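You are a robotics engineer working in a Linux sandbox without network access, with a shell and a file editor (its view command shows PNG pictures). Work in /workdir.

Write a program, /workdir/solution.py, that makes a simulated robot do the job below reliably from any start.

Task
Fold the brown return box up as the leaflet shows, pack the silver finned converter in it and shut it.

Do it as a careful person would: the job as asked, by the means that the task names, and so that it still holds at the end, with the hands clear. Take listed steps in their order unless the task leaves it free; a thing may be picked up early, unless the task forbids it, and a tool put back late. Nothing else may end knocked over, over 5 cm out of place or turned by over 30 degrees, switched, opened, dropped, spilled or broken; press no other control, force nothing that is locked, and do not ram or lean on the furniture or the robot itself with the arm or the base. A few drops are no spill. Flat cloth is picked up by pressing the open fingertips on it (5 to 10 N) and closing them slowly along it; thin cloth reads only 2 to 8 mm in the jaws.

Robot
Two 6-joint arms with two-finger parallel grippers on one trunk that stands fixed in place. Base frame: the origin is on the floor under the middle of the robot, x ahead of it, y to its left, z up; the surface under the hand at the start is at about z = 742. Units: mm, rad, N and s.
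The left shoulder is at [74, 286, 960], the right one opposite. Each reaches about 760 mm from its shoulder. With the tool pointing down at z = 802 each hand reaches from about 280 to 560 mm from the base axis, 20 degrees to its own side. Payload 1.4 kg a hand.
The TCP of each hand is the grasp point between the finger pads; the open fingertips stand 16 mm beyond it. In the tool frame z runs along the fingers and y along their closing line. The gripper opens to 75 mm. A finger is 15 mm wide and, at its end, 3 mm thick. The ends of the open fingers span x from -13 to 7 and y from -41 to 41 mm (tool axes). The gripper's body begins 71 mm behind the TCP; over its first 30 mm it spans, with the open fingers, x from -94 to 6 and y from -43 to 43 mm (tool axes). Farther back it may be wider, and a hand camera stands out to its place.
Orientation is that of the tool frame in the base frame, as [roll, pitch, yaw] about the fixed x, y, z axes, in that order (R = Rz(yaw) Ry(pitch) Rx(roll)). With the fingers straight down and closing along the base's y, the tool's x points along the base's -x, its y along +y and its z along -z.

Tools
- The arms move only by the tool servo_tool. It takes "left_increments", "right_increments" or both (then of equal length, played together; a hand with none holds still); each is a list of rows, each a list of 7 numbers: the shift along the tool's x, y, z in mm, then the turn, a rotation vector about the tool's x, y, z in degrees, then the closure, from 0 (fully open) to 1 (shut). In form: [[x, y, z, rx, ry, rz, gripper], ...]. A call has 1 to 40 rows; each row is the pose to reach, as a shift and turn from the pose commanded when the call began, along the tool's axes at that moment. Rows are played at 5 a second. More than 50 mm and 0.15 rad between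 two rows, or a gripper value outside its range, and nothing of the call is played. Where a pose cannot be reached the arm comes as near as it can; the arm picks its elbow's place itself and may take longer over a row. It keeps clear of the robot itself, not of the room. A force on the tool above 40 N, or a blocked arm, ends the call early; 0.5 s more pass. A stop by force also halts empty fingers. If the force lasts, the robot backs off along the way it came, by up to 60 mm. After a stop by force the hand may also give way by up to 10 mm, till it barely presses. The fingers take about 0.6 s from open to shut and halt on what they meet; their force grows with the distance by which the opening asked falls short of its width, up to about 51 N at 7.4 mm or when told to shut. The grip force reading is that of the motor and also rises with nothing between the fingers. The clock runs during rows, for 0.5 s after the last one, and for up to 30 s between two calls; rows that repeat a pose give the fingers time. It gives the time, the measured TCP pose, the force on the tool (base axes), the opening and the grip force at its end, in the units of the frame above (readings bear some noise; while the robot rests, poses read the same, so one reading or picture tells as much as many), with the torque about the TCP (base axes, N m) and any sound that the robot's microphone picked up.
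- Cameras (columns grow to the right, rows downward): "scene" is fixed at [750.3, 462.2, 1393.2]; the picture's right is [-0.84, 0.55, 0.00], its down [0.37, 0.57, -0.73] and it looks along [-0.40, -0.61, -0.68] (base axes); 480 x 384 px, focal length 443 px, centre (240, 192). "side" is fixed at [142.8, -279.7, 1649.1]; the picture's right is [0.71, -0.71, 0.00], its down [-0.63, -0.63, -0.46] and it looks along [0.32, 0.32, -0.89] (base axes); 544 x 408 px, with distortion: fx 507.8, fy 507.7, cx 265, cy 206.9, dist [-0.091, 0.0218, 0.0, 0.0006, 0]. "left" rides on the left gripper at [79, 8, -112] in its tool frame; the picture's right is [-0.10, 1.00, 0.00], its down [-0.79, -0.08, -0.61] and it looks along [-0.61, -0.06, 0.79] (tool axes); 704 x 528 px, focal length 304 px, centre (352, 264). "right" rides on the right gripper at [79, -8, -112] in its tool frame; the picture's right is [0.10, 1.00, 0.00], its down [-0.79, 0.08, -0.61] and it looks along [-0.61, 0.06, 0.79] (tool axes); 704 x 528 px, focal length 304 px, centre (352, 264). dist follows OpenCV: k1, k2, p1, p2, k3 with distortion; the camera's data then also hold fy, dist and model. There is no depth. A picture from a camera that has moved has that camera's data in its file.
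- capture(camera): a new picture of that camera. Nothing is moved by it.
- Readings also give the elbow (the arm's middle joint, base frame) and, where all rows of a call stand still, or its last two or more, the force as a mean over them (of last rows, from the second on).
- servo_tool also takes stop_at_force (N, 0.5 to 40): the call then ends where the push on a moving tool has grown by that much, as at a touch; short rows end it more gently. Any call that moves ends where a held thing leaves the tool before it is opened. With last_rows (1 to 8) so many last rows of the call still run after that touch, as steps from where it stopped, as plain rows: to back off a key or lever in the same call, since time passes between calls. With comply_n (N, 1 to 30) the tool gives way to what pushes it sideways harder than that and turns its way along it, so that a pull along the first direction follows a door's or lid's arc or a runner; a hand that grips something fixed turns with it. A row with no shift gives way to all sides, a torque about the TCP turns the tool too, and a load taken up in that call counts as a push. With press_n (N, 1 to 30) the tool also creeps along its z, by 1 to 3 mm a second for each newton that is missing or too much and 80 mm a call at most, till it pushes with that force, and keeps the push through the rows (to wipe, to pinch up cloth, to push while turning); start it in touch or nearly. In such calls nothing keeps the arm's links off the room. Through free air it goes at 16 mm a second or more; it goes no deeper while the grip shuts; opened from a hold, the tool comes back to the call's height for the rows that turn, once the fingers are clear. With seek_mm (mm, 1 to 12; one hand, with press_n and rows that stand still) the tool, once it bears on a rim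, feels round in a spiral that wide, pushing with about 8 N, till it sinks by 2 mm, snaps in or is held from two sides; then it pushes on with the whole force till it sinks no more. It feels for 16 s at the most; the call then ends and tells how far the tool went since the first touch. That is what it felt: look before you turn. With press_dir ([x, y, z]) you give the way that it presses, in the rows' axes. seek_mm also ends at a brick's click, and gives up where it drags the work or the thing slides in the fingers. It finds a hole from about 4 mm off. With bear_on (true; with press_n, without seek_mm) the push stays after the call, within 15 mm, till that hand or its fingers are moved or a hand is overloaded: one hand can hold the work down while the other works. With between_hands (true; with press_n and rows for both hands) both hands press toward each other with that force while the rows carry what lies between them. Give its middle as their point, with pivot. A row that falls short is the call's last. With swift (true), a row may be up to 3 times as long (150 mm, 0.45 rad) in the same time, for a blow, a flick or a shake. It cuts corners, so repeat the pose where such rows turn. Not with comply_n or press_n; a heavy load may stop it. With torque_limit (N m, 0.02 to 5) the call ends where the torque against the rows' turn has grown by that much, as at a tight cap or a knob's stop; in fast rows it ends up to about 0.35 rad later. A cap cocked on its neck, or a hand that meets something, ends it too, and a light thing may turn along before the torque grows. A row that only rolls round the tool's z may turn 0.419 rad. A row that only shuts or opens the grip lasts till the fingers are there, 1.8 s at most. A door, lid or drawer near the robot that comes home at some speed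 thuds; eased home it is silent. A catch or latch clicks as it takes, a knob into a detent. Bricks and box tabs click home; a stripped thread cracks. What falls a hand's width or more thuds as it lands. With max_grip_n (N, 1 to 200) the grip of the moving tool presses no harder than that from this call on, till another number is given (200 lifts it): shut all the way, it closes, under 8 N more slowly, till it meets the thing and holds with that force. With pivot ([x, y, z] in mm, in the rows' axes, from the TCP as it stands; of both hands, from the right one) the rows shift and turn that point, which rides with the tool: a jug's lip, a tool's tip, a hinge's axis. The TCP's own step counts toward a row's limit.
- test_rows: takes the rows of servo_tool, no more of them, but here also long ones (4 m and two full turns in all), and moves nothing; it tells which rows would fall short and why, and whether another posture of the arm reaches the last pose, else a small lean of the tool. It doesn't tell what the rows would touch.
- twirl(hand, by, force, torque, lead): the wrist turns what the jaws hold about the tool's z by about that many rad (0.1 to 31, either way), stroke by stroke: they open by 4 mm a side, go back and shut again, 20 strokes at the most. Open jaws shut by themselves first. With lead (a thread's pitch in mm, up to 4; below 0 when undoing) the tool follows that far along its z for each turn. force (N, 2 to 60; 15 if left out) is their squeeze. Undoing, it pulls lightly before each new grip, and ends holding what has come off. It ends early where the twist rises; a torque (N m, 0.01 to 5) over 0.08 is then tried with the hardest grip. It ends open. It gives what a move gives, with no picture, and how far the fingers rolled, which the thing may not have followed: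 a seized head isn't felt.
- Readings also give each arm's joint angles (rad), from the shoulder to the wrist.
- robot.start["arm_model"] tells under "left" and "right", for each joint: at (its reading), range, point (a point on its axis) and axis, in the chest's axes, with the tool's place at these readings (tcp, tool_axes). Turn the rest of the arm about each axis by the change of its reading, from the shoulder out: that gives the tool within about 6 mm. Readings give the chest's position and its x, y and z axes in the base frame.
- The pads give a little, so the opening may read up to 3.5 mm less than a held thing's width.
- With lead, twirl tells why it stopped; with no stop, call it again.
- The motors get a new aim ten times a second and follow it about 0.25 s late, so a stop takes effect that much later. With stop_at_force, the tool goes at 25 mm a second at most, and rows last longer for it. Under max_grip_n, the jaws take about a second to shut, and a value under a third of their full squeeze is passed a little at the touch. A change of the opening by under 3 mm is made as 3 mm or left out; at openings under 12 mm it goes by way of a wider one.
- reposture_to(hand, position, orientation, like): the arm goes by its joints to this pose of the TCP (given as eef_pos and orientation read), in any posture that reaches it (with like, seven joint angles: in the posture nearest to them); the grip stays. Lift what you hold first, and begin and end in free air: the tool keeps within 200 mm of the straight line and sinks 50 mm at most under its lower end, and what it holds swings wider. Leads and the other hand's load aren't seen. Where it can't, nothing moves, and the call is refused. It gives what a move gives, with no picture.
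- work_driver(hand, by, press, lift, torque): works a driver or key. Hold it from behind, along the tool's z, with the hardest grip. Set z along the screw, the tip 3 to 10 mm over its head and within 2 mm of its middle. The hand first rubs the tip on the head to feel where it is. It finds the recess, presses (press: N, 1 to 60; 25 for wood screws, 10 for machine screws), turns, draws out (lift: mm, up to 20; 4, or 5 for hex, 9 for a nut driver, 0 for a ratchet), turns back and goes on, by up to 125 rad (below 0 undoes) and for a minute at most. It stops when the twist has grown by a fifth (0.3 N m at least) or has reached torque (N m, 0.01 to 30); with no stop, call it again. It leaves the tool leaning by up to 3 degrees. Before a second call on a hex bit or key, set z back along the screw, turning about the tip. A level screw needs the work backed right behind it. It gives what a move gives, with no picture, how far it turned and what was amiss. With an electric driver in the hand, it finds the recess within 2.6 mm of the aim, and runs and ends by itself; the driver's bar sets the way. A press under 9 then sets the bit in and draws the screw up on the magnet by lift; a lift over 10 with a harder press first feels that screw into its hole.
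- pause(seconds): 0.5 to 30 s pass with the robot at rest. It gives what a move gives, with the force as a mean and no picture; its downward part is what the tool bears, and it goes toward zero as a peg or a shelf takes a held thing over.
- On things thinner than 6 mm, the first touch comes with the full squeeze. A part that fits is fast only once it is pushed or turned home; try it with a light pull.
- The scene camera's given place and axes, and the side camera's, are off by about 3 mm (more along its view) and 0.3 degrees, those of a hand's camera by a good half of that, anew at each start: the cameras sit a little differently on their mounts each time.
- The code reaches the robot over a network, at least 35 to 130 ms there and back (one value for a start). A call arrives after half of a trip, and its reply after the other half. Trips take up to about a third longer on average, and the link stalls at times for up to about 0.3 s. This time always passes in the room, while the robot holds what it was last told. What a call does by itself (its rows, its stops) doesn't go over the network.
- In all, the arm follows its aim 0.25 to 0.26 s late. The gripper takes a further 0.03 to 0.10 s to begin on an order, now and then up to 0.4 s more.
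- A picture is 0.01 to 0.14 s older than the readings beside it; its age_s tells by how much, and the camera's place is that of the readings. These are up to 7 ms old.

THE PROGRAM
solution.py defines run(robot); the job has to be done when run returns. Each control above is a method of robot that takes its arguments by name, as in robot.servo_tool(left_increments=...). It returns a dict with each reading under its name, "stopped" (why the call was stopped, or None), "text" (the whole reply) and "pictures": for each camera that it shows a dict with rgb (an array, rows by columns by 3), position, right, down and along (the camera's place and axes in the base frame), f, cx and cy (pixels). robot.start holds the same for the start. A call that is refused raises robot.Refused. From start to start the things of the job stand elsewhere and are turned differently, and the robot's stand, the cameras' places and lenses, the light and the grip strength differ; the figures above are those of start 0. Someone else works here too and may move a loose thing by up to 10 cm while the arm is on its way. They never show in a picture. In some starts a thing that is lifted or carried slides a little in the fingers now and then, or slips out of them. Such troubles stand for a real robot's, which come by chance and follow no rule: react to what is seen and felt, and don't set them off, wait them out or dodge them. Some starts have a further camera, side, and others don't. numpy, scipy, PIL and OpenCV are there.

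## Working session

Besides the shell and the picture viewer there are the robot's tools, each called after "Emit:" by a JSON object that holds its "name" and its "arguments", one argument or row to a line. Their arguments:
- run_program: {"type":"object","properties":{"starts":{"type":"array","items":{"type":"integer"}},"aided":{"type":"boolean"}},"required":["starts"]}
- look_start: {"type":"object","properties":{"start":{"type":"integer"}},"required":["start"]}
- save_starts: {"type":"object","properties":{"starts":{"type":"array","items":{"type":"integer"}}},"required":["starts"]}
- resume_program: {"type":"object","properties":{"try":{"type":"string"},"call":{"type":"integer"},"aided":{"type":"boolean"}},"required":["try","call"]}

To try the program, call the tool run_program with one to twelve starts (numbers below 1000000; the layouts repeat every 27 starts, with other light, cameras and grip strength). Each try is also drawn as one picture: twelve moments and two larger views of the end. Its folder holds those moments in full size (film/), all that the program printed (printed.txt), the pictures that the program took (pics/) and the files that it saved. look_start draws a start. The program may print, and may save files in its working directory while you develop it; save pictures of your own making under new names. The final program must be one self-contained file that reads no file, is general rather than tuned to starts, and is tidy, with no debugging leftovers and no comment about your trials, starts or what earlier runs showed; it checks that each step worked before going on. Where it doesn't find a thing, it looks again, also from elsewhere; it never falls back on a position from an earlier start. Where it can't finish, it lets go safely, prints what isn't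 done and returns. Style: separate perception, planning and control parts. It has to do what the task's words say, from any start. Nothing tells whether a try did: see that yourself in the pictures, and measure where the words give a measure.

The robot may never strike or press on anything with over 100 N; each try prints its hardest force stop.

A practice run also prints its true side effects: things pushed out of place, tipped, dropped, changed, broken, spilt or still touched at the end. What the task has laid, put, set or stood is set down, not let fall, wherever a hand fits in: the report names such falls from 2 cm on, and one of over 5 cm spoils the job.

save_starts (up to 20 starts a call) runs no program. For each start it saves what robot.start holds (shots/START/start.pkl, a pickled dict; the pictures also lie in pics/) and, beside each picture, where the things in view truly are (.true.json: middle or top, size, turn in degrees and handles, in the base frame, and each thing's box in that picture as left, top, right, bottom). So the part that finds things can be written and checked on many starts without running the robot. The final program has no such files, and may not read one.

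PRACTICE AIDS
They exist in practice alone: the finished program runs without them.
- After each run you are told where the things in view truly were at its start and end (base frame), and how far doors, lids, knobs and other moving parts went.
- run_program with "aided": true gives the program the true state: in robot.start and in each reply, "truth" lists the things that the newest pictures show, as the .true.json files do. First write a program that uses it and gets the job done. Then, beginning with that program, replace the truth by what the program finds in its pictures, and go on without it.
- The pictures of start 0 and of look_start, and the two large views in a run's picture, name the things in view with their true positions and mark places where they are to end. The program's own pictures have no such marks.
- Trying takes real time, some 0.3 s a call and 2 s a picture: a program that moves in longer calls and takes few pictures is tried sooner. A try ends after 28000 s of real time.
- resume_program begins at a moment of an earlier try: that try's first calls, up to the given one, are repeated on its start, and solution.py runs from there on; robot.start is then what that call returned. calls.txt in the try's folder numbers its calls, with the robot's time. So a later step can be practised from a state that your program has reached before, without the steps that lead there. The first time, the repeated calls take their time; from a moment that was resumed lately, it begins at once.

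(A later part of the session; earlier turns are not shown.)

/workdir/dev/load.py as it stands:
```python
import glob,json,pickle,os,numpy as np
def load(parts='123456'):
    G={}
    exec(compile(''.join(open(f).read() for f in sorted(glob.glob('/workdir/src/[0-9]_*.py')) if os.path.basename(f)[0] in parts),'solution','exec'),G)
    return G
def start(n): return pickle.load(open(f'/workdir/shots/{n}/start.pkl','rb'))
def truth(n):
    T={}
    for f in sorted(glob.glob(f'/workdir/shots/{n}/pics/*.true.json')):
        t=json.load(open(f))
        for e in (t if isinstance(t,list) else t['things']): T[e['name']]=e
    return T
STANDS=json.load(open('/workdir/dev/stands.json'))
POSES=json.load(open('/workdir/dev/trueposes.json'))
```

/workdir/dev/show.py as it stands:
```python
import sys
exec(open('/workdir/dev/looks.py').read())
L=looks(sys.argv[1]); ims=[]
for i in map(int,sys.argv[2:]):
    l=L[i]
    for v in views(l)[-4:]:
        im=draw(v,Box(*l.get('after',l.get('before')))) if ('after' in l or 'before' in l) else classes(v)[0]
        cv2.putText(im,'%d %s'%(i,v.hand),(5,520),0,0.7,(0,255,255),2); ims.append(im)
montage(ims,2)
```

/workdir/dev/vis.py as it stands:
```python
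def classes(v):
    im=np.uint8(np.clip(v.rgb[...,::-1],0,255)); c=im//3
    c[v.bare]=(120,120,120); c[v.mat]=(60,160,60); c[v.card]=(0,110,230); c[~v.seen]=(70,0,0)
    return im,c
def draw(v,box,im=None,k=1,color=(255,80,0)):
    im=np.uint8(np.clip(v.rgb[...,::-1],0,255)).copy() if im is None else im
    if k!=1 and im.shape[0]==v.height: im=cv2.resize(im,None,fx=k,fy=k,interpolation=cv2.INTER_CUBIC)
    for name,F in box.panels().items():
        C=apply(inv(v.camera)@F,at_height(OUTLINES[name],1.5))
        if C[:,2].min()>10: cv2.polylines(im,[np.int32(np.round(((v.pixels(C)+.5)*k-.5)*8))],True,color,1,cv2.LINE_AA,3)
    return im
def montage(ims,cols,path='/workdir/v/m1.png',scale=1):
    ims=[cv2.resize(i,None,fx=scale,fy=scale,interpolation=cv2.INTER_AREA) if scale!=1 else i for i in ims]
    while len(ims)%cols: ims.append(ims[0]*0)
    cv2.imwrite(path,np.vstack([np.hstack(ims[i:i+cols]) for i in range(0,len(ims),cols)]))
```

```bash
cd /workdir; python3 dev/show.py 069_start52 10 12; cat dev/looks.py | cut -c1-200
```

```text
import sys; sys.path.insert(0,'/workdir/dev')
from load import *
G=load(); globals().update(G); exec(open('/workdir/dev/vis.py').read())
exec('def true_place'+open('/workdir/dev/wrap.py').read().split('def true_place')[1].split('class DevRig')[0])
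def looks(run): return pickle.load(open(glob.glob(f'/workdir/runs/{run}*/looks.pkl')[0],'rb'))
def view(v):
    p=dict(v['picture']); p['rgb']=cv2.imdecode(np.frombuffer(p['rgb'],np.uint8),1); V=View(p,v['hand'],v['joints'],v['camera']); V.raw=v; return V
def views(look): return [view(v) for v in look['views']]
def true_angles(look):
    t={}; [t.update(v['truth']) for v in look['views']]; t={**look['truth'],**t}
    return {k:t[k]['now'] for k in PANELS if k in t and 'now' in t[k]}
def true_box(look):
    t={}; [t.update(v['truth']) for v in look['views']]; return true_place(t)
```

View /workdir/v/m1.png

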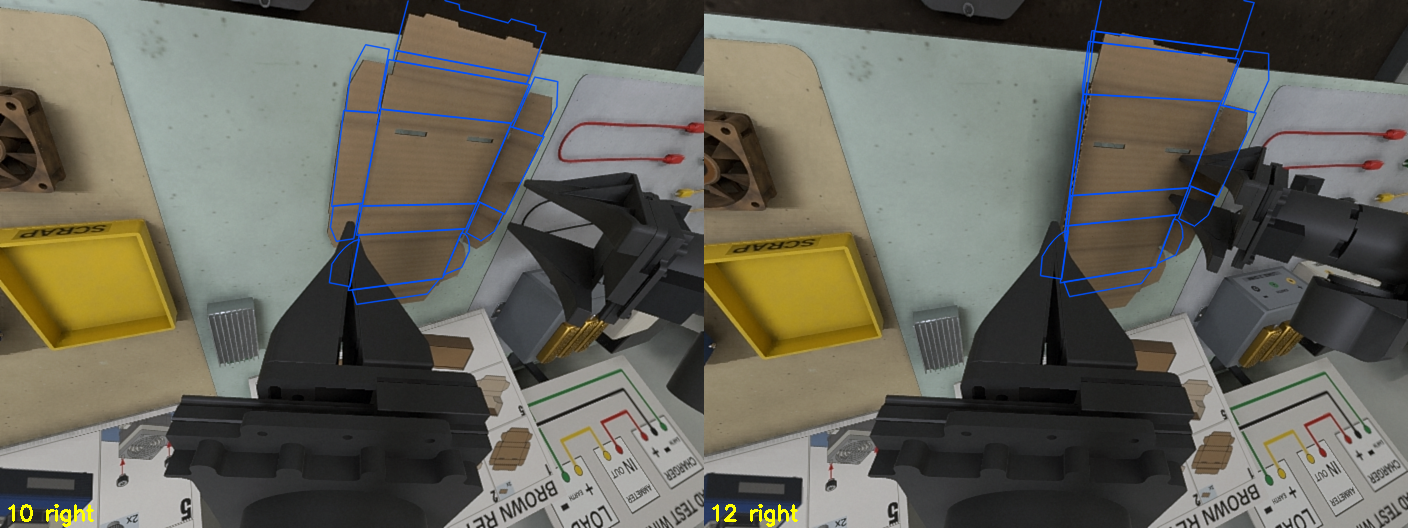

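```bash
cd /workdir; ls; wc -l src/*.py dev/wrap.py dev/looks.py; nproc; free -g
```

```text
dev
pics
runs
shots
solution.py
src
start0
v
  124 src/1_head.py
  225 src/2_models.py
  288 src/3_perception.py
  246 src/4_control.py
  541 src/5_planning.py
  426 src/6_job.py
  105 dev/wrap.py
   13 dev/looks.py
 1968 total
2
               total        used        free      shared  buff/cache   available
Mem:               3           0           3           0           0           3
Swap:              0           0           0
```

```bash
cd /workdir; cat src/1_head.py src/2_models.py src/3_perception.py
```

```text
"""Fold the brown return box, pack the silver finned converter in it and shut it.

The parts of this file, in their order:
  geometry    poses and rotations
  models      the arms' kinematics and the shape of the box
  perception  finding the box, the free strip and the converter in the hand cameras' pictures
  control     moving the soft arms to true poses, with forces fed forward
  planning    where the work is done, and the aims that the fingers go through
  the job     the steps, each checked before the next one begins

Lengths are in mm and forces in N. Angles are in degrees, except those of the joints.
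"""
import re
from dataclasses import dataclass, field, replace
from functools import partial

import cv2
import numpy as np
from numpy.linalg import inv, norm
from scipy.ndimage import map_coordinates
from scipy.spatial.transform import Rotation

TABLE = 740.0
HANDS = ("left", "right")
SIDE_OF = {"left": 1, "right": -1}
OTHER = {"left": "right", "right": "left"}
WIDE_OPEN = 75.0
DEG = np.pi / 180


class Trouble(Exception):
    """Something went wrong that a new look and a new attempt may put right."""


# ------------------------------------------------------------------------------------- geometry

def pose(rotation, position=(0, 0, 0)):
    T = np.eye(4)
    T[:3, :3], T[:3, 3] = rotation, position
    return T


def shift(position):
    return pose(np.eye(3), position)


def rodrigues(axis, radians):
    x, y, z = axis
    K = np.array([[0, -z, y], [z, 0, -x], [-y, x, 0]])
    return np.eye(3) + np.sin(radians) * K + (1 - np.cos(radians)) * K @ K


def rx(angle):
    return rodrigues((1, 0, 0), angle * DEG)


def ry(angle):
    return rodrigues((0, 1, 0), angle * DEG)


def rz(angle):
    return rodrigues((0, 0, 1), angle * DEG)


def cos_sin(angle):
    return np.cos(angle * DEG), np.sin(angle * DEG)


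def wrap(angle, period=360):
    return (angle + period / 2) % period - period / 2


def rotation_vector(R):
    w = np.array([R[2, 1] - R[1, 2], R[0, 2] - R[2, 0], R[1, 0] - R[0, 1]]) / 2
    sin, cos = norm(w), (np.trace(R) - 1) / 2
    if cos < -0.9:
        return Rotation.from_matrix(R).as_rotvec()
    return w if sin < 1e-9 else w / sin * np.arctan2(sin, cos)


def nearest_rotation(M):
    U, _, V = np.linalg.svd(M)
    return U @ V


def twist(x):
    """The pose of a shift x[:3] and a rotation vector x[3:]."""
    return pose(Rotation.from_rotvec(x[3:]).as_matrix(), x[:3])


def apply(T, points):
    return np.asarray(points, float) @ T[:3, :3].T + T[:3, 3]


def pose_gap(A, B):
    """The shift and the rotation vector that take B to A, in base axes."""
    return np.r_[A[:3, 3] - B[:3, 3], rotation_vector(A[:3, :3] @ B[:3, :3].T)]


def on_table(place):
    """The frame of something that lies on the table at a place (x, y, yaw)."""
    return pose(rz(place[2]), (place[0], place[1], TABLE))


def place_of(T):
    return np.array([T[0, 3], T[1, 3], np.arctan2(T[1, 0], T[0, 0]) / DEG])


def near(a, b, distance, angle):
    """Whether two places are within that distance and angle of each other."""
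    return norm(np.subtract(a[:2], b[:2])) < distance and abs(wrap(a[2] - b[2])) < angle


def gauss_newton(residuals, x, sigma, noise, rounds=4):
    """Robust least squares with a prior of zero mean and spread sigma; gives x and its information matrix."""
    for _ in range(rounds):
        r = residuals(x)
        J = np.array([(residuals(x + 1e-3 * step) - r) / 1e-3 for step in np.diag(sigma)]).T
        weight = 1 / (noise ** 2 + r ** 2)
        H = J.T @ (J * weight[:, None]) + np.eye(len(x))
        x = x - sigma * np.linalg.solve(H, J.T @ (weight * r) + x / sigma)
    return x, H / np.outer(sigma, sigma)


# --------------------------------------------------------------------------------------- models

DOWN = np.diag([-1.0, 1.0, -1.0])
FINGERTIPS = shift((0, 0, 16))
MOVING_JOINTS = [0, 1, 3, 4, 5, 6]
LEAST_ELBOW_BEND = 0.33
POSE_WEIGHTS = np.array([1, 1, 1, 200, 200, 200.0])


def read_pose(reply, hand):
    return pose(Rotation.from_euler("xyz", reply[hand + "_orientation"]).as_matrix(), reply[hand + "_eef_pos"])


def camera_pose(picture):
    axes = np.array([picture["right"], picture["down"], picture["along"]]).T
    return pose(nearest_rotation(axes), picture["position"])


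def camera_mount(side):
    axes = [[-0.0978 * side, -0.7869, -0.6093], [0.9952, -0.0773 * side, -0.0596 * side], [0, -0.6123, 0.7906]]
    return pose(nearest_rotation(np.array(axes)), (79.05, 7.6 * side, -112.15))


class Chain:
    """An arm's kinematics as the robot itself reckons them."""

    def __init__(self, start, hand):
        model = start["arm_model"][hand]
        chest = pose(np.array(start["chest axes"]).T, start["chest position"])
        self.rest = np.array(model["at"])[MOVING_JOINTS]
        self.low, self.high = np.array(model["range"])[MOVING_JOINTS].T
        self.low[2] = max(self.low[2], LEAST_ELBOW_BEND)
        self.points = apply(chest, model["point"])[MOVING_JOINTS]
        axes = np.array(model["axis"])[MOVING_JOINTS] @ chest[:3, :3].T
        self.axes = axes / norm(axes, axis=1)[:, None]
        self.tool = chest @ pose(nearest_rotation(np.array(model["tool_axes"]).T), model["tcp"])

    def frames(self, joints):
        """The TCP's pose, and a point on each joint's axis and its direction."""
        R, t, points, axes = np.eye(3), np.zeros(3), [], []
        for point, axis, turn in zip(self.points, self.axes, joints - self.rest):
            points.append(R @ point + t)
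            axes.append(R @ axis)
            R = R @ rodrigues(axis, turn)
            t = points[-1] - R @ point
        return pose(R, t) @ self.tool, np.array(points), np.array(axes)

    def tcp(self, joints):
        return self.frames(joints)[0]

    def solve(self, target, joints, margin=-0.1, frames=None):
        """Joint angles near the given ones that reach the target, and how far they fall short of it."""
        low, high = self.low + margin, self.high - margin
        joints = np.clip(joints, low, high)
        for _ in range(40):
            T, points, axes = (frames or self.frames)(joints)
            gap = pose_gap(target, T) * POSE_WEIGHTS
            if norm(gap) < 0.03:
                break
            J = np.vstack([np.cross(axes, T[:3, 3] - points).T, axes.T]) * POSE_WEIGHTS[:, None]
            step = np.linalg.solve(J.T @ J + 25 * np.eye(6), J.T @ gap)
            blocked = np.where(step > 0, joints >= high, joints <= low)
            if blocked.any():
                J[:, blocked] = 0
                step = np.linalg.solve(J.T @ J + 400 * np.eye(6), J.T @ gap)
                if norm(step) < 1e-4:
                    break
            joints = np.clip(joints + step / max(1, np.abs(step).max() / 0.4), low, high)
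        return joints, norm(gap)


class ArmModel:
    """Where a hand's camera and fingertips truly are at given joint readings.

    The errors are, in this order: joint offsets, the pose of the arm's foot, the pose of the camera
    on its mount, joint gains and the lengths of the two long links."""

    SPREAD = np.r_[[3 * DEG] * 6, 8, 8, 4, [0.7 * DEG] * 3, 1.5, 1.5, 3, [0.3 * DEG] * 3, [0.4 * DEG] * 6, 1, 1]
    USUAL = np.array([0.7, 0.7, 1.4, 0.8, 1.5, 0.0])

    def __init__(self, start, hand):
        self.chain = Chain(start, hand)
        self.mount = camera_mount(SIDE_OF[hand])
        self.errors = np.zeros(len(self.SPREAD))
        self.tips_in_camera = inv(self.mount) @ FINGERTIPS

    def camera_frames(self, joints, errors):
        T, points, axes = self.chain.frames(joints + errors[:6] + errors[18:24] * (joints - self.USUAL))
        links = np.diff(points[1:4], axis=0)
        T[:3, 3] += errors[24:] @ (links / norm(links, axis=1)[:, None])
        foot = shift((400, 0, TABLE)) @ twist(errors[6:12]) @ shift((-400, 0, -TABLE))
        return foot @ T @ self.mount @ twist(errors[12:18]), points, axes

    def camera(self, joints, errors=None):
        return self.camera_frames(joints, self.errors if errors is None else errors)[0]

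    def frames(self, joints):
        T, points, axes = self.camera_frames(joints, self.errors)
        return T @ self.tips_in_camera, points, axes

    def tips(self, joints):
        return self.frames(joints)[0]

    def solve(self, target, joints, margin, tolerance=0.5):
        """The joint readings at which the fingertips are at the target, or None."""
        joints, short = self.chain.solve(target, joints, margin, self.frames)
        return joints if short < tolerance else None

    def posture(self, target, margin, tolerance=0.5):
        """The same, with no regard to where the arm is now."""
        for roll in (0, -1.6, 1.6):
            joints = self.solve(target, np.array([0, 0.9, 1.0, 1.0, 1.57, roll]), margin, tolerance)
            if joints is not None:
                return joints
        return None


# The box's frame: the origin is under the middle of the base, u runs from the front wall to the
# back wall and v to the left. Outlines are those of the flat blank and run anticlockwise.
CARD = 3.0


def flipped(outline):
    return [(u, -v) for u, v in outline[::-1]]


def mirrored(half):
    return half + flipped(half)


SIDE = [(45.7, 81.5), (45.7, 119.5), (-45.7, 119.5), (-45.7, 81.5)]
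FRONT_EAR = [(-45.7, 84.5), (-45.7, 117.5), (-74, 117.5), (-94, 107.5), (-94, 84.5)]
BACK_EAR = [(91.5, 84.5), (91.5, 107.5), (71.3, 117.5), (45.7, 117.5), (45.7, 84.5)]
WING = [(168.7, 77), (157.3, 107), (127, 107), (113.9, 100.6), (104.7, 94.3), (98.6, 88.3), (95.2, 83.3), (93.5, 77)]
SLOT = [(-39.7, 26.6), (-44, 26.6), (-44, 62.6), (-39.7, 62.6)]
# name: the panel it hangs on, a point on the crease, the crease's axis (folding inward is positive), outline
PANELS = {
    "base": (None, None, None, mirrored([(49, 81.5), (-49, 81.5)])),
    "left side": ("base", (0, 81.5), (1, 0), SIDE),
    "right side": ("base", (0, -81.5), (-1, 0), flipped(SIDE)),
    "left front ear": ("left side", (-45.7, 0), (0, 1), FRONT_EAR),
    "right front ear": ("right side", (-45.7, 0), (0, 1), flipped(FRONT_EAR)),
    "left back ear": ("left side", (45.7, 0), (0, -1), BACK_EAR),
    "right back ear": ("right side", (45.7, 0), (0, -1), flipped(BACK_EAR)),
    "front wall": ("base", (-49, 0), (0, 1), mirrored([(-49, 81.5), (-54, 83), (-87, 83)])),
    "wall top": ("front wall", (-87, 0), (0, 1), mirrored([(-87, 78.5), (-94, 78.5)])),
    "inner wall": ("wall top", (-94, 0), (0, 1),
                   mirrored([(-94, 78.5), (-129, 75.6), (-129, 62), (-132, 60), (-132, 29), (-129, 27)])),
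    "back wall": ("base", (49, 0), (0, -1), mirrored([(87, 81.5), (49, 81.5)])),
    "lid": ("back wall", (87, 0), (0, -1),
            mirrored([(175.5, 78), (168.7, 78), (168.7, 77), (93.5, 77), (93.5, 78), (87, 78)])),
    "left wing": ("lid", (0, 77), (1, 0), WING),
    "right wing": ("lid", (0, -77), (-1, 0), flipped(WING)),
    "flap": ("lid", (175, 0), (0, -1), mirrored([(205, 60.5), (175, 72.5)])),
}
OUTLINES = {name: np.array(panel[3], np.float32) for name, panel in PANELS.items()}


def at_height(points, z):
    return np.c_[points, np.full(len(points), z)]


@dataclass(frozen=True)
class Box:
    """Where the box lies, as (x, y, yaw), and how far each panel is folded on its crease."""

    place: np.ndarray
    angles: dict = field(default_factory=lambda: dict.fromkeys(PANELS, 0.0))

    @property
    def frame(self):
        return on_table(self.place)

    def at(self, place):
        return replace(self, place=np.array(place, float))

    def folded(self, angles):
        return replace(self, angles={**self.angles, **angles})

    def panels(self):
        """For each panel, the pose that takes its points in the flat blank to where they are now."""
        frames = {"base": self.frame}
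        for name, (parent, point, axis, _) in list(PANELS.items())[1:]:
            R, hinge = rodrigues((*axis, 0), self.angles[name] * DEG), np.array([*point, CARD / 2])
            frames[name] = frames[parent] @ pose(R, hinge - R @ hinge)
        return frames


def inside(outline, point):
    return cv2.pointPolygonTest(np.float32(outline), (float(point[0]), float(point[1])), False) >= 0


def blank_edges(spacing=3.0):
    """Points along the free edges of the flat blank, and the directions that lead off the card there."""
    points, normals = [], []
    for outline in [*OUTLINES.values(), np.array(SLOT), np.array(flipped(SLOT))]:
        for a, b in zip(outline, np.roll(outline, -1, 0)):
            length = norm(b - a)
            along = (b - a) / length
            normal = np.array([along[1], -along[0]])
            for point in a + np.arange(2, length - 1.5, spacing)[:, None] * along:
                beyond = [point + 1.5 * normal, point + 3.5 * normal]
                in_slot = inside(SLOT, np.r_[beyond[0][0], abs(beyond[0][1])])
                if in_slot or not any(inside(other, p) for other in OUTLINES.values() for p in beyond):
                    points.append(point)
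                    normals.append(normal)
    return np.array(points), at_height(normals, 0)


def panel_points(spacing=12):
    """Points spread evenly over each panel."""
    grid = np.mgrid[-126:205:spacing, -114:120:spacing].reshape(2, -1).T
    return {name: at_height(grid[[inside(outline, p) for p in grid]], CARD / 2) for name, outline in OUTLINES.items()}


def carried_area(name):
    """The area of a panel and of all that hangs on it."""
    return cv2.contourArea(OUTLINES[name]) + sum(carried_area(child) for child, panel in PANELS.items() if panel[0] == name)


CARRIED_AREA = {name: carried_area(name) for name in PANELS}
EDGE_POINTS, EDGE_NORMALS = blank_edges()
PANEL_POINTS = panel_points()


# ----------------------------------------------------------------------------------- perception

GRIPPER_BODY = np.s_[455:520, 260:440]
CONVERTER = np.array([88.0, 50.0, 24.0])
FIN_PITCH = 6.9
CONVERTER_SCORE = 1.8
POOR_FIT = 0.15


def blur(image, sigma):
    return cv2.GaussianBlur(np.float32(image), (0, 0), sigma)


def sample(image, pixels, order=1):
    return map_coordinates(image, [pixels[..., 1], pixels[..., 0]], order=order)


class View:
    """A hand camera's picture, sorted by colour. The grey body of the gripper sets the white balance."""

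    def __init__(self, picture, hand, joints, camera):
        self.hand, self.joints, self.camera = hand, joints, camera
        self.focal, self.centre = picture["f"], np.array([picture["cx"], picture["cy"]]) - 0.5
        rgb = np.float32(picture["rgb"]) + 1
        grey = rgb[GRIPPER_BODY].mean((0, 1))
        self.rgb = np.float16(rgb * (grey.mean() / grey))
        self.height, self.width = rgb.shape[:2]
        red, green, blue = np.log(blur(self.rgb, 1.2)).transpose(2, 0, 1)
        warmth, greenness, light = red - blue, green - (red + blue) / 2, np.exp(green)
        mat = (np.abs(warmth) < 0.15) & (greenness > 0.04) & (light > 1.5 * grey.mean())
        light /= np.percentile(light[mat], 70) if mat.sum() > 2000 else 3.8 * grey.mean()
        neutral = (np.abs(warmth) < 0.2) & (greenness < 0.04)
        dark = (warmth < 0.25) & (light < 0.42) & ~mat
        _, blobs = cv2.connectedComponents(cv2.morphologyEx(np.uint8(dark), cv2.MORPH_OPEN, np.ones((3, 3))))
        own = (blobs == np.bincount(blobs[GRIPPER_BODY].ravel()).argmax()) & dark
        self.seen = cv2.dilate(np.uint8(own), np.ones((7, 7))) == 0
        self.mat = mat & self.seen
        self.grey = neutral & self.seen
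        self.card = (warmth > 0.39) & (warmth < 0.85) & (np.abs(greenness - 0.05) < 0.08) & (light > 0.08)
        self.bare = self.mat | (self.seen & (warmth < 0.2) & (light > 0.55))
        self.evidence = np.int8(self.card) - np.int8(self.bare)

    def pixels(self, points):
        """Where points given in the camera's frame show."""
        return points[..., :2] / np.maximum(points[..., 2:], 1.0) * self.focal + self.centre

    def project(self, points):
        return self.pixels(apply(inv(self.camera), points))

    def silhouette(self, box):
        mask = np.zeros((self.height, self.width), np.uint8)
        to_camera = inv(self.camera)
        for name, frame in box.panels().items():
            corners = apply(to_camera @ frame, np.vstack([at_height(OUTLINES[name], z) for z in (0, CARD)]))
            if corners[:, 2].min() > 20:
                cv2.fillConvexPoly(mask, cv2.convexHull(np.int32(np.round(self.pixels(corners) * 16))), 1, shift=4)
        return cv2.erode(mask, np.ones((3, 3)))

    def agreement(self, box):
        """The pixels of card, less those of bare ground, that the box would cover."""
        mask = self.silhouette(box)
        return cv2.mean(self.evidence, mask)[0] * cv2.countNonZero(mask)

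    def top_view(self, image, centre, half, scale, z, yaw=0):
        """The image laid onto the level z round a centre; columns run along the yaw, `scale` mm apart."""
        plane = inv(self.camera) @ pose(rz(yaw), (*centre[:2], z))
        lens = np.array([[self.focal, 0, self.centre[0]], [0, self.focal, self.centre[1]], [0, 0, 1]])
        H = lens @ plane[:3, [0, 1, 3]] @ [[scale, 0, -half], [0, scale, -half], [0, 0, 1]]
        size = int(2 * half / scale) + 1
        laid = cv2.warpPerspective(np.float32(image), H, (size, size), flags=cv2.INTER_LINEAR | cv2.WARP_INVERSE_MAP)
        steps = np.arange(size)
        return laid * (H[2, 0] * steps + H[2, 1] * steps[:, None] + H[2, 2] > 20)


def search_box(views, box, distance, angle):
    """The best place for the box, folded as it is, within that distance and angle of where it was."""
    frames = box.at((0, 0, 0)).panels()
    points = np.vstack([apply(frames[name], spread[::2]) for name, spread in PANEL_POINTS.items()])
    offsets = at_height(box.place[:2] + np.mgrid[-distance:distance + 1:10, -distance:distance + 1:10].reshape(2, -1).T, 0)
    images = [np.pad(blur(view.evidence, 2), 1) for view in views]
    candidates = []
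    for yaw in box.place[2] + np.arange(-angle, angle + 1, 6):
        scores = 0
        for view, image in zip(views, images):
            local = np.float32(apply(inv(view.camera), points @ rz(yaw).T)) + np.float32(offsets @ view.camera[:3, :3])[:, None]
            pixels = np.clip(view.pixels(local) + 1.5, 0, (view.width + 1, view.height + 1)).astype(int)
            scores = scores + image[pixels[..., 1], pixels[..., 0]].sum(1)
        candidates.append((scores.max(), (*offsets[scores.argmax(), :2], wrap(yaw))))
    fits = [fit_box(views, box.at(place), steps=(6, 3)) for _, place in sorted(candidates)[-4:]]
    return min(fits, key=lambda fit: misfit(views, fit))


def fit_box(views, box, ranges=None, steps=(6, 3, 1.5, 0.7, 0.3)):
    """Refine the box's place, and the angles of the panels that `ranges` gives a range for."""
    ranges, expected = ranges or {}, box.angles

    def score(candidate):
        surprise = sum(np.log1p(abs(candidate.angles[name] - expected[name]) / 25) * CARRIED_AREA[name] for name in ranges)
        return sum(view.agreement(candidate) for view in views) - surprise / 14

    for step in steps:
        if step >= 3:
            for name, (low, high) in ranges.items():
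                box = max([box] + [box.folded({name: a}) for a in np.arange(low, high + 1, 6.0)], key=score)
        best, improved = score(box), True
        while improved:
            improved = False
            for change in (step, -step):
                moves = [lambda b, d=d: b.at(b.place + change * d) for d in np.diag([1, 1, 0.5])]
                moves += [lambda b, n=name: b.folded({n: np.clip(b.angles[n] + 1.5 * change, *ranges[n])}) for name in ranges]
                for move in moves:
                    candidate = move(box)
                    value = score(candidate)
                    if value > best:
                        box, best, improved = candidate, value, True
    return box


def misfit(views, box):
    """Bare ground within the box's outline and card just outside it, as a share of the card within."""
    wrong = right = 0
    for view in views:
        mask = view.silhouette(box)
        rim, around = cv2.dilate(mask, np.ones((5, 5))), cv2.dilate(mask, np.ones((27, 27)))
        wrong += view.bare[mask > 0].sum() + view.card[around > rim].sum()
        right += view.card[mask > 0].sum()
    return (wrong + 100) / (right + 1)


def blank_in_camera(view, box):
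    """The flat blank's full pose in the camera's frame from its edges, with the information matrix, or None."""
    rgb = blur(view.rgb, 0.7)
    red, green, blue = np.median(rgb[view.card & (view.silhouette(box) > 0)], axis=0)
    off_card = rgb[..., 1] + rgb[..., 2] - (green + blue) / red * rgb[..., 0]
    card, mat = np.float32(view.card), np.float32(view.mat)
    guess, x = inv(view.camera) @ box.frame, np.zeros(6)
    for reach in (20, 12, 6, 3, 3):
        T = twist(x) @ guess
        cut_face_shows = ((inv(T)[:3, 3] - at_height(EDGE_POINTS, 0)) * EDGE_NORMALS).sum(1) > 0
        points = np.c_[EDGE_POINTS, np.where(cut_face_shows, 0, CARD)]
        pixels = view.pixels(apply(T, points))
        along = view.pixels(apply(T, points + np.cross((0, 0, 1), EDGE_NORMALS))) - pixels
        along /= norm(along, axis=1)[:, None] + 1e-9
        across = np.c_[-along[:, 1], along[:, 0]]
        offsets = np.arange(-reach - 8, reach + 8.1, 0.5)
        lines = pixels[:, None] + offsets[:, None] * across[:, None]
        profile = sum(sample(off_card, lines + a * along[:, None]) for a in (-1.2, 0, 1.2)) / 3
        on_card, on_mat, c = sample(card, lines), sample(mat, lines), np.arange(16, len(offsets) - 16)
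        border = (np.maximum(on_card[:, c - 7], on_card[:, c - 15]) > 0.5) & (np.maximum(on_mat[:, c + 5], on_mat[:, c + 8]) > 0.5)
        strength = (profile[:, c + 3] - profile[:, c - 3]) * border * np.exp(-0.5 * (offsets[c] / reach) ** 2)
        found = (strength.max(1) > 0.07 * red) & (np.abs(pixels - view.centre) < view.centre - 8).all(1)
        if found.sum() < 70:
            return None
        window = c[strength.argmax(1)][:, None] + np.arange(-4, 5)
        slope = np.maximum(np.take_along_axis(profile, window + 1, 1) - np.take_along_axis(profile, window - 1, 1), 0) ** 2 + 1e-6
        edges = pixels + ((slope * offsets[window]).sum(1) / slope.sum(1) + 0.15)[:, None] * across

        def residuals(x):
            return ((view.pixels(apply(twist(x) @ guess, points)) - edges) * across).sum(1)[found]

        x, information = gauss_newton(residuals, x, np.r_[[25] * 3, [0.1] * 3], max(reach / 4, 0.7))
    return (twist(x) @ guess, information) if np.median(np.abs(residuals(x))) < 0.4 else None


def calibrate(models, sightings, place):
    """Fit both arms' errors to sightings (view, blank's pose in the camera, information) of the blank at rest.

    Gives the errors, the blank's place and how far each sighting is off, in units of its own uncertainty."""
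    n = len(ArmModel.SPREAD)
    own = {"left": np.arange(n), "right": np.arange(n, 2 * n)}
    sigma = np.r_[ArmModel.SPREAD, ArmModel.SPREAD, 30, 30, 10]
    floor = np.diag(np.r_[[0.35] * 3, [0.06 * DEG] * 3] ** 2)
    x = np.zeros(len(sigma))

    def gap(x, view, seen):
        camera = models[view.hand].camera(view.joints, x[own[view.hand]])
        return pose_gap(inv(camera) @ on_table(place + x[-3:]) @ inv(seen), np.eye(4))

    for turn in range(6):
        H, gradient, misses = np.eye(len(x)), x / sigma, []
        for view, seen, information in sightings:
            whiten = np.linalg.cholesky(inv(2 * inv(information) + floor)).T
            r, columns = whiten @ gap(x, view, seen), np.r_[own[view.hand], 2 * n:2 * n + 3]
            J = np.array([(whiten @ gap(x + 1e-3 * step, view, seen) - r) / 1e-3 for step in np.diag(sigma)[columns]]).T
            weight = 1 / (1 + r @ r / 25) if turn > 1 else 1.0
            H[np.ix_(columns, columns)] += weight * J.T @ J
            gradient[columns] += weight * J.T @ r
            misses.append(norm(r))
        x = x - sigma * np.linalg.solve(H, gradient)
    return {hand: x[own[hand]] for hand in HANDS}, place + x[-3:], np.array(misses)


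def fingertip_pixel(view, guess):
    """Where the end of an open finger shows against a plain light ground, or None."""
    left, top = np.round(guess).astype(int) - (20, 12)
    patch = cv2.resize(np.float32(view.rgb[top:top + 26, left:left + 40]).mean(-1), None, fx=4, fy=4, interpolation=cv2.INTER_CUBIC)
    dark, light = np.percentile(patch[72:], 8), np.median(patch[:40])
    if light < 1.6 * dark or patch[:16].min() < 0.7 * light:
        return None
    _, blobs, stats, _ = cv2.connectedComponentsWithStats(np.uint8(patch < (dark + light) / 2))
    finger = blobs == 1 + stats[1:, cv2.CC_STAT_AREA].argmax()
    widths = finger.sum(1)
    end = np.argmax(widths >= 10)
    if not 8 < end < 76 or not 22 < widths[end + 16] < 52:
        return None
    return np.array([left + (np.nonzero(finger[end + 4:end + 20])[1].mean() + 0.5) / 4 - 0.5, top + end / 4 - 0.5])


def tips_in_camera(model, views):
    """The fingertips' pose in the camera's frame, from views with the fingers wide open, or None."""
    ends = apply(inv(model.mount), [(6, -39, 16), (6, 39, 16)])
    rounding = np.array([(-0.8, 0.7), (1.3, 0.7)])
    found = []
    for guess in views[0].pixels(ends):
        pixels = [p for p in (fingertip_pixel(view, guess) for view in views) if p is not None]
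        if not pixels:
            return None
        found.append(np.median(pixels, axis=0))
    offset, _ = gauss_newton(lambda t: (views[0].pixels(ends + t) + rounding - found).ravel(), np.zeros(3), np.array([2.0, 2, 4]), 0.5)
    return shift(offset) @ inv(model.mount) @ FINGERTIPS


@dataclass(frozen=True)
class Strip:
    """The borders of the free, green strip of the bench."""

    front: float
    back: float
    right: float
    left: float


def best_run(values):
    """The first and the last index of the stretch with the greatest sum."""
    sums = np.r_[0, np.cumsum(values)]
    end = np.argmax(sums - np.minimum.accumulate(sums))
    return np.array([np.argmin(sums[:end + 1]) - 0.5, end - 0.5])


def find_strip(views, box):
    half, scale = 450, 5
    green = other = 0
    for view in views:
        clear = view.seen & (cv2.dilate(view.silhouette(box), np.ones((9, 9))) == 0)
        green = green + view.top_view(view.mat & clear, box.place, half, scale, TABLE)
        other = other + view.top_view(~view.mat & clear, box.place, half, scale, TABLE)
    votes = np.sign(green - 0.5 * other)
    middle = half // scale
    rows = best_run(votes[:, middle - 15:middle + 35].sum(1))
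    columns = best_run(votes[int(rows[0]) + 5:int(rows[1]) - 5].sum(0))
    return Strip(*(box.place[0] - half + scale * columns), *(box.place[1] - half + scale * rows))


def find_converter(views, strip, centre, distance, floor=TABLE):
    """The place of the converter's finned body on the strip, within that distance of the centre, or None."""
    score, place = max(converter_match(view, strip, centre, distance, floor) for view in views)
    return np.array(place) if score > CONVERTER_SCORE else None


def converter_match(view, strip, centre, distance, floor):
    """How well the likeliest place in a view matches the converter, and that place.

    It shows as a grey oblong on a ground of another colour, ribbed along its length."""
    scale, half, z = 1.5, distance + 75, floor + CONVERTER[2] / 2
    light = np.log(np.float32(view.rgb).mean(-1))
    ribs = np.clip(light - blur(light, 3), -0.15, 0.15) * view.grey
    greyness = np.float32(view.grey) - np.float32(view.seen & ~view.grey)
    steps = np.arange(-half, half + 0.01, scale)
    wave = 2 * np.pi * steps[:, None] / FIN_PITCH
    grid = np.stack(np.meshgrid(steps, steps), -1)
    within = norm(grid, axis=-1) < distance

    def mean(image, margin=0.0):
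        return cv2.blur(np.float32(image), tuple(int((side + 2 * margin) / scale) | 1 for side in CONVERTER[:2]))

    def match(yaw):
        grey, pattern = (view.top_view(image, centre, half, scale, z, yaw) for image in (greyness, ribs))
        ribbed = np.hypot(mean(pattern * np.cos(wave), -4), mean(pattern * np.sin(wave), -4))
        contrast = mean(grey) - (mean(grey, 16) * 9840 - mean(grey, 6) * 6200) / 3640
        x, y = (centre[:2] + grid @ rz(yaw)[:2, :2].T).transpose(2, 0, 1)
        scores = (contrast + 40 * ribbed) * (within & (x < strip.back - 25) & (y > strip.right - 40))
        best = np.unravel_index(scores.argmax(), scores.shape)
        return scores[best], (x[best], y[best], wrap(yaw, 180))

    yaw = max(map(match, range(0, 180, 4)))[1][2]
    return max(map(match, yaw + np.arange(-3, 3.1)))
```

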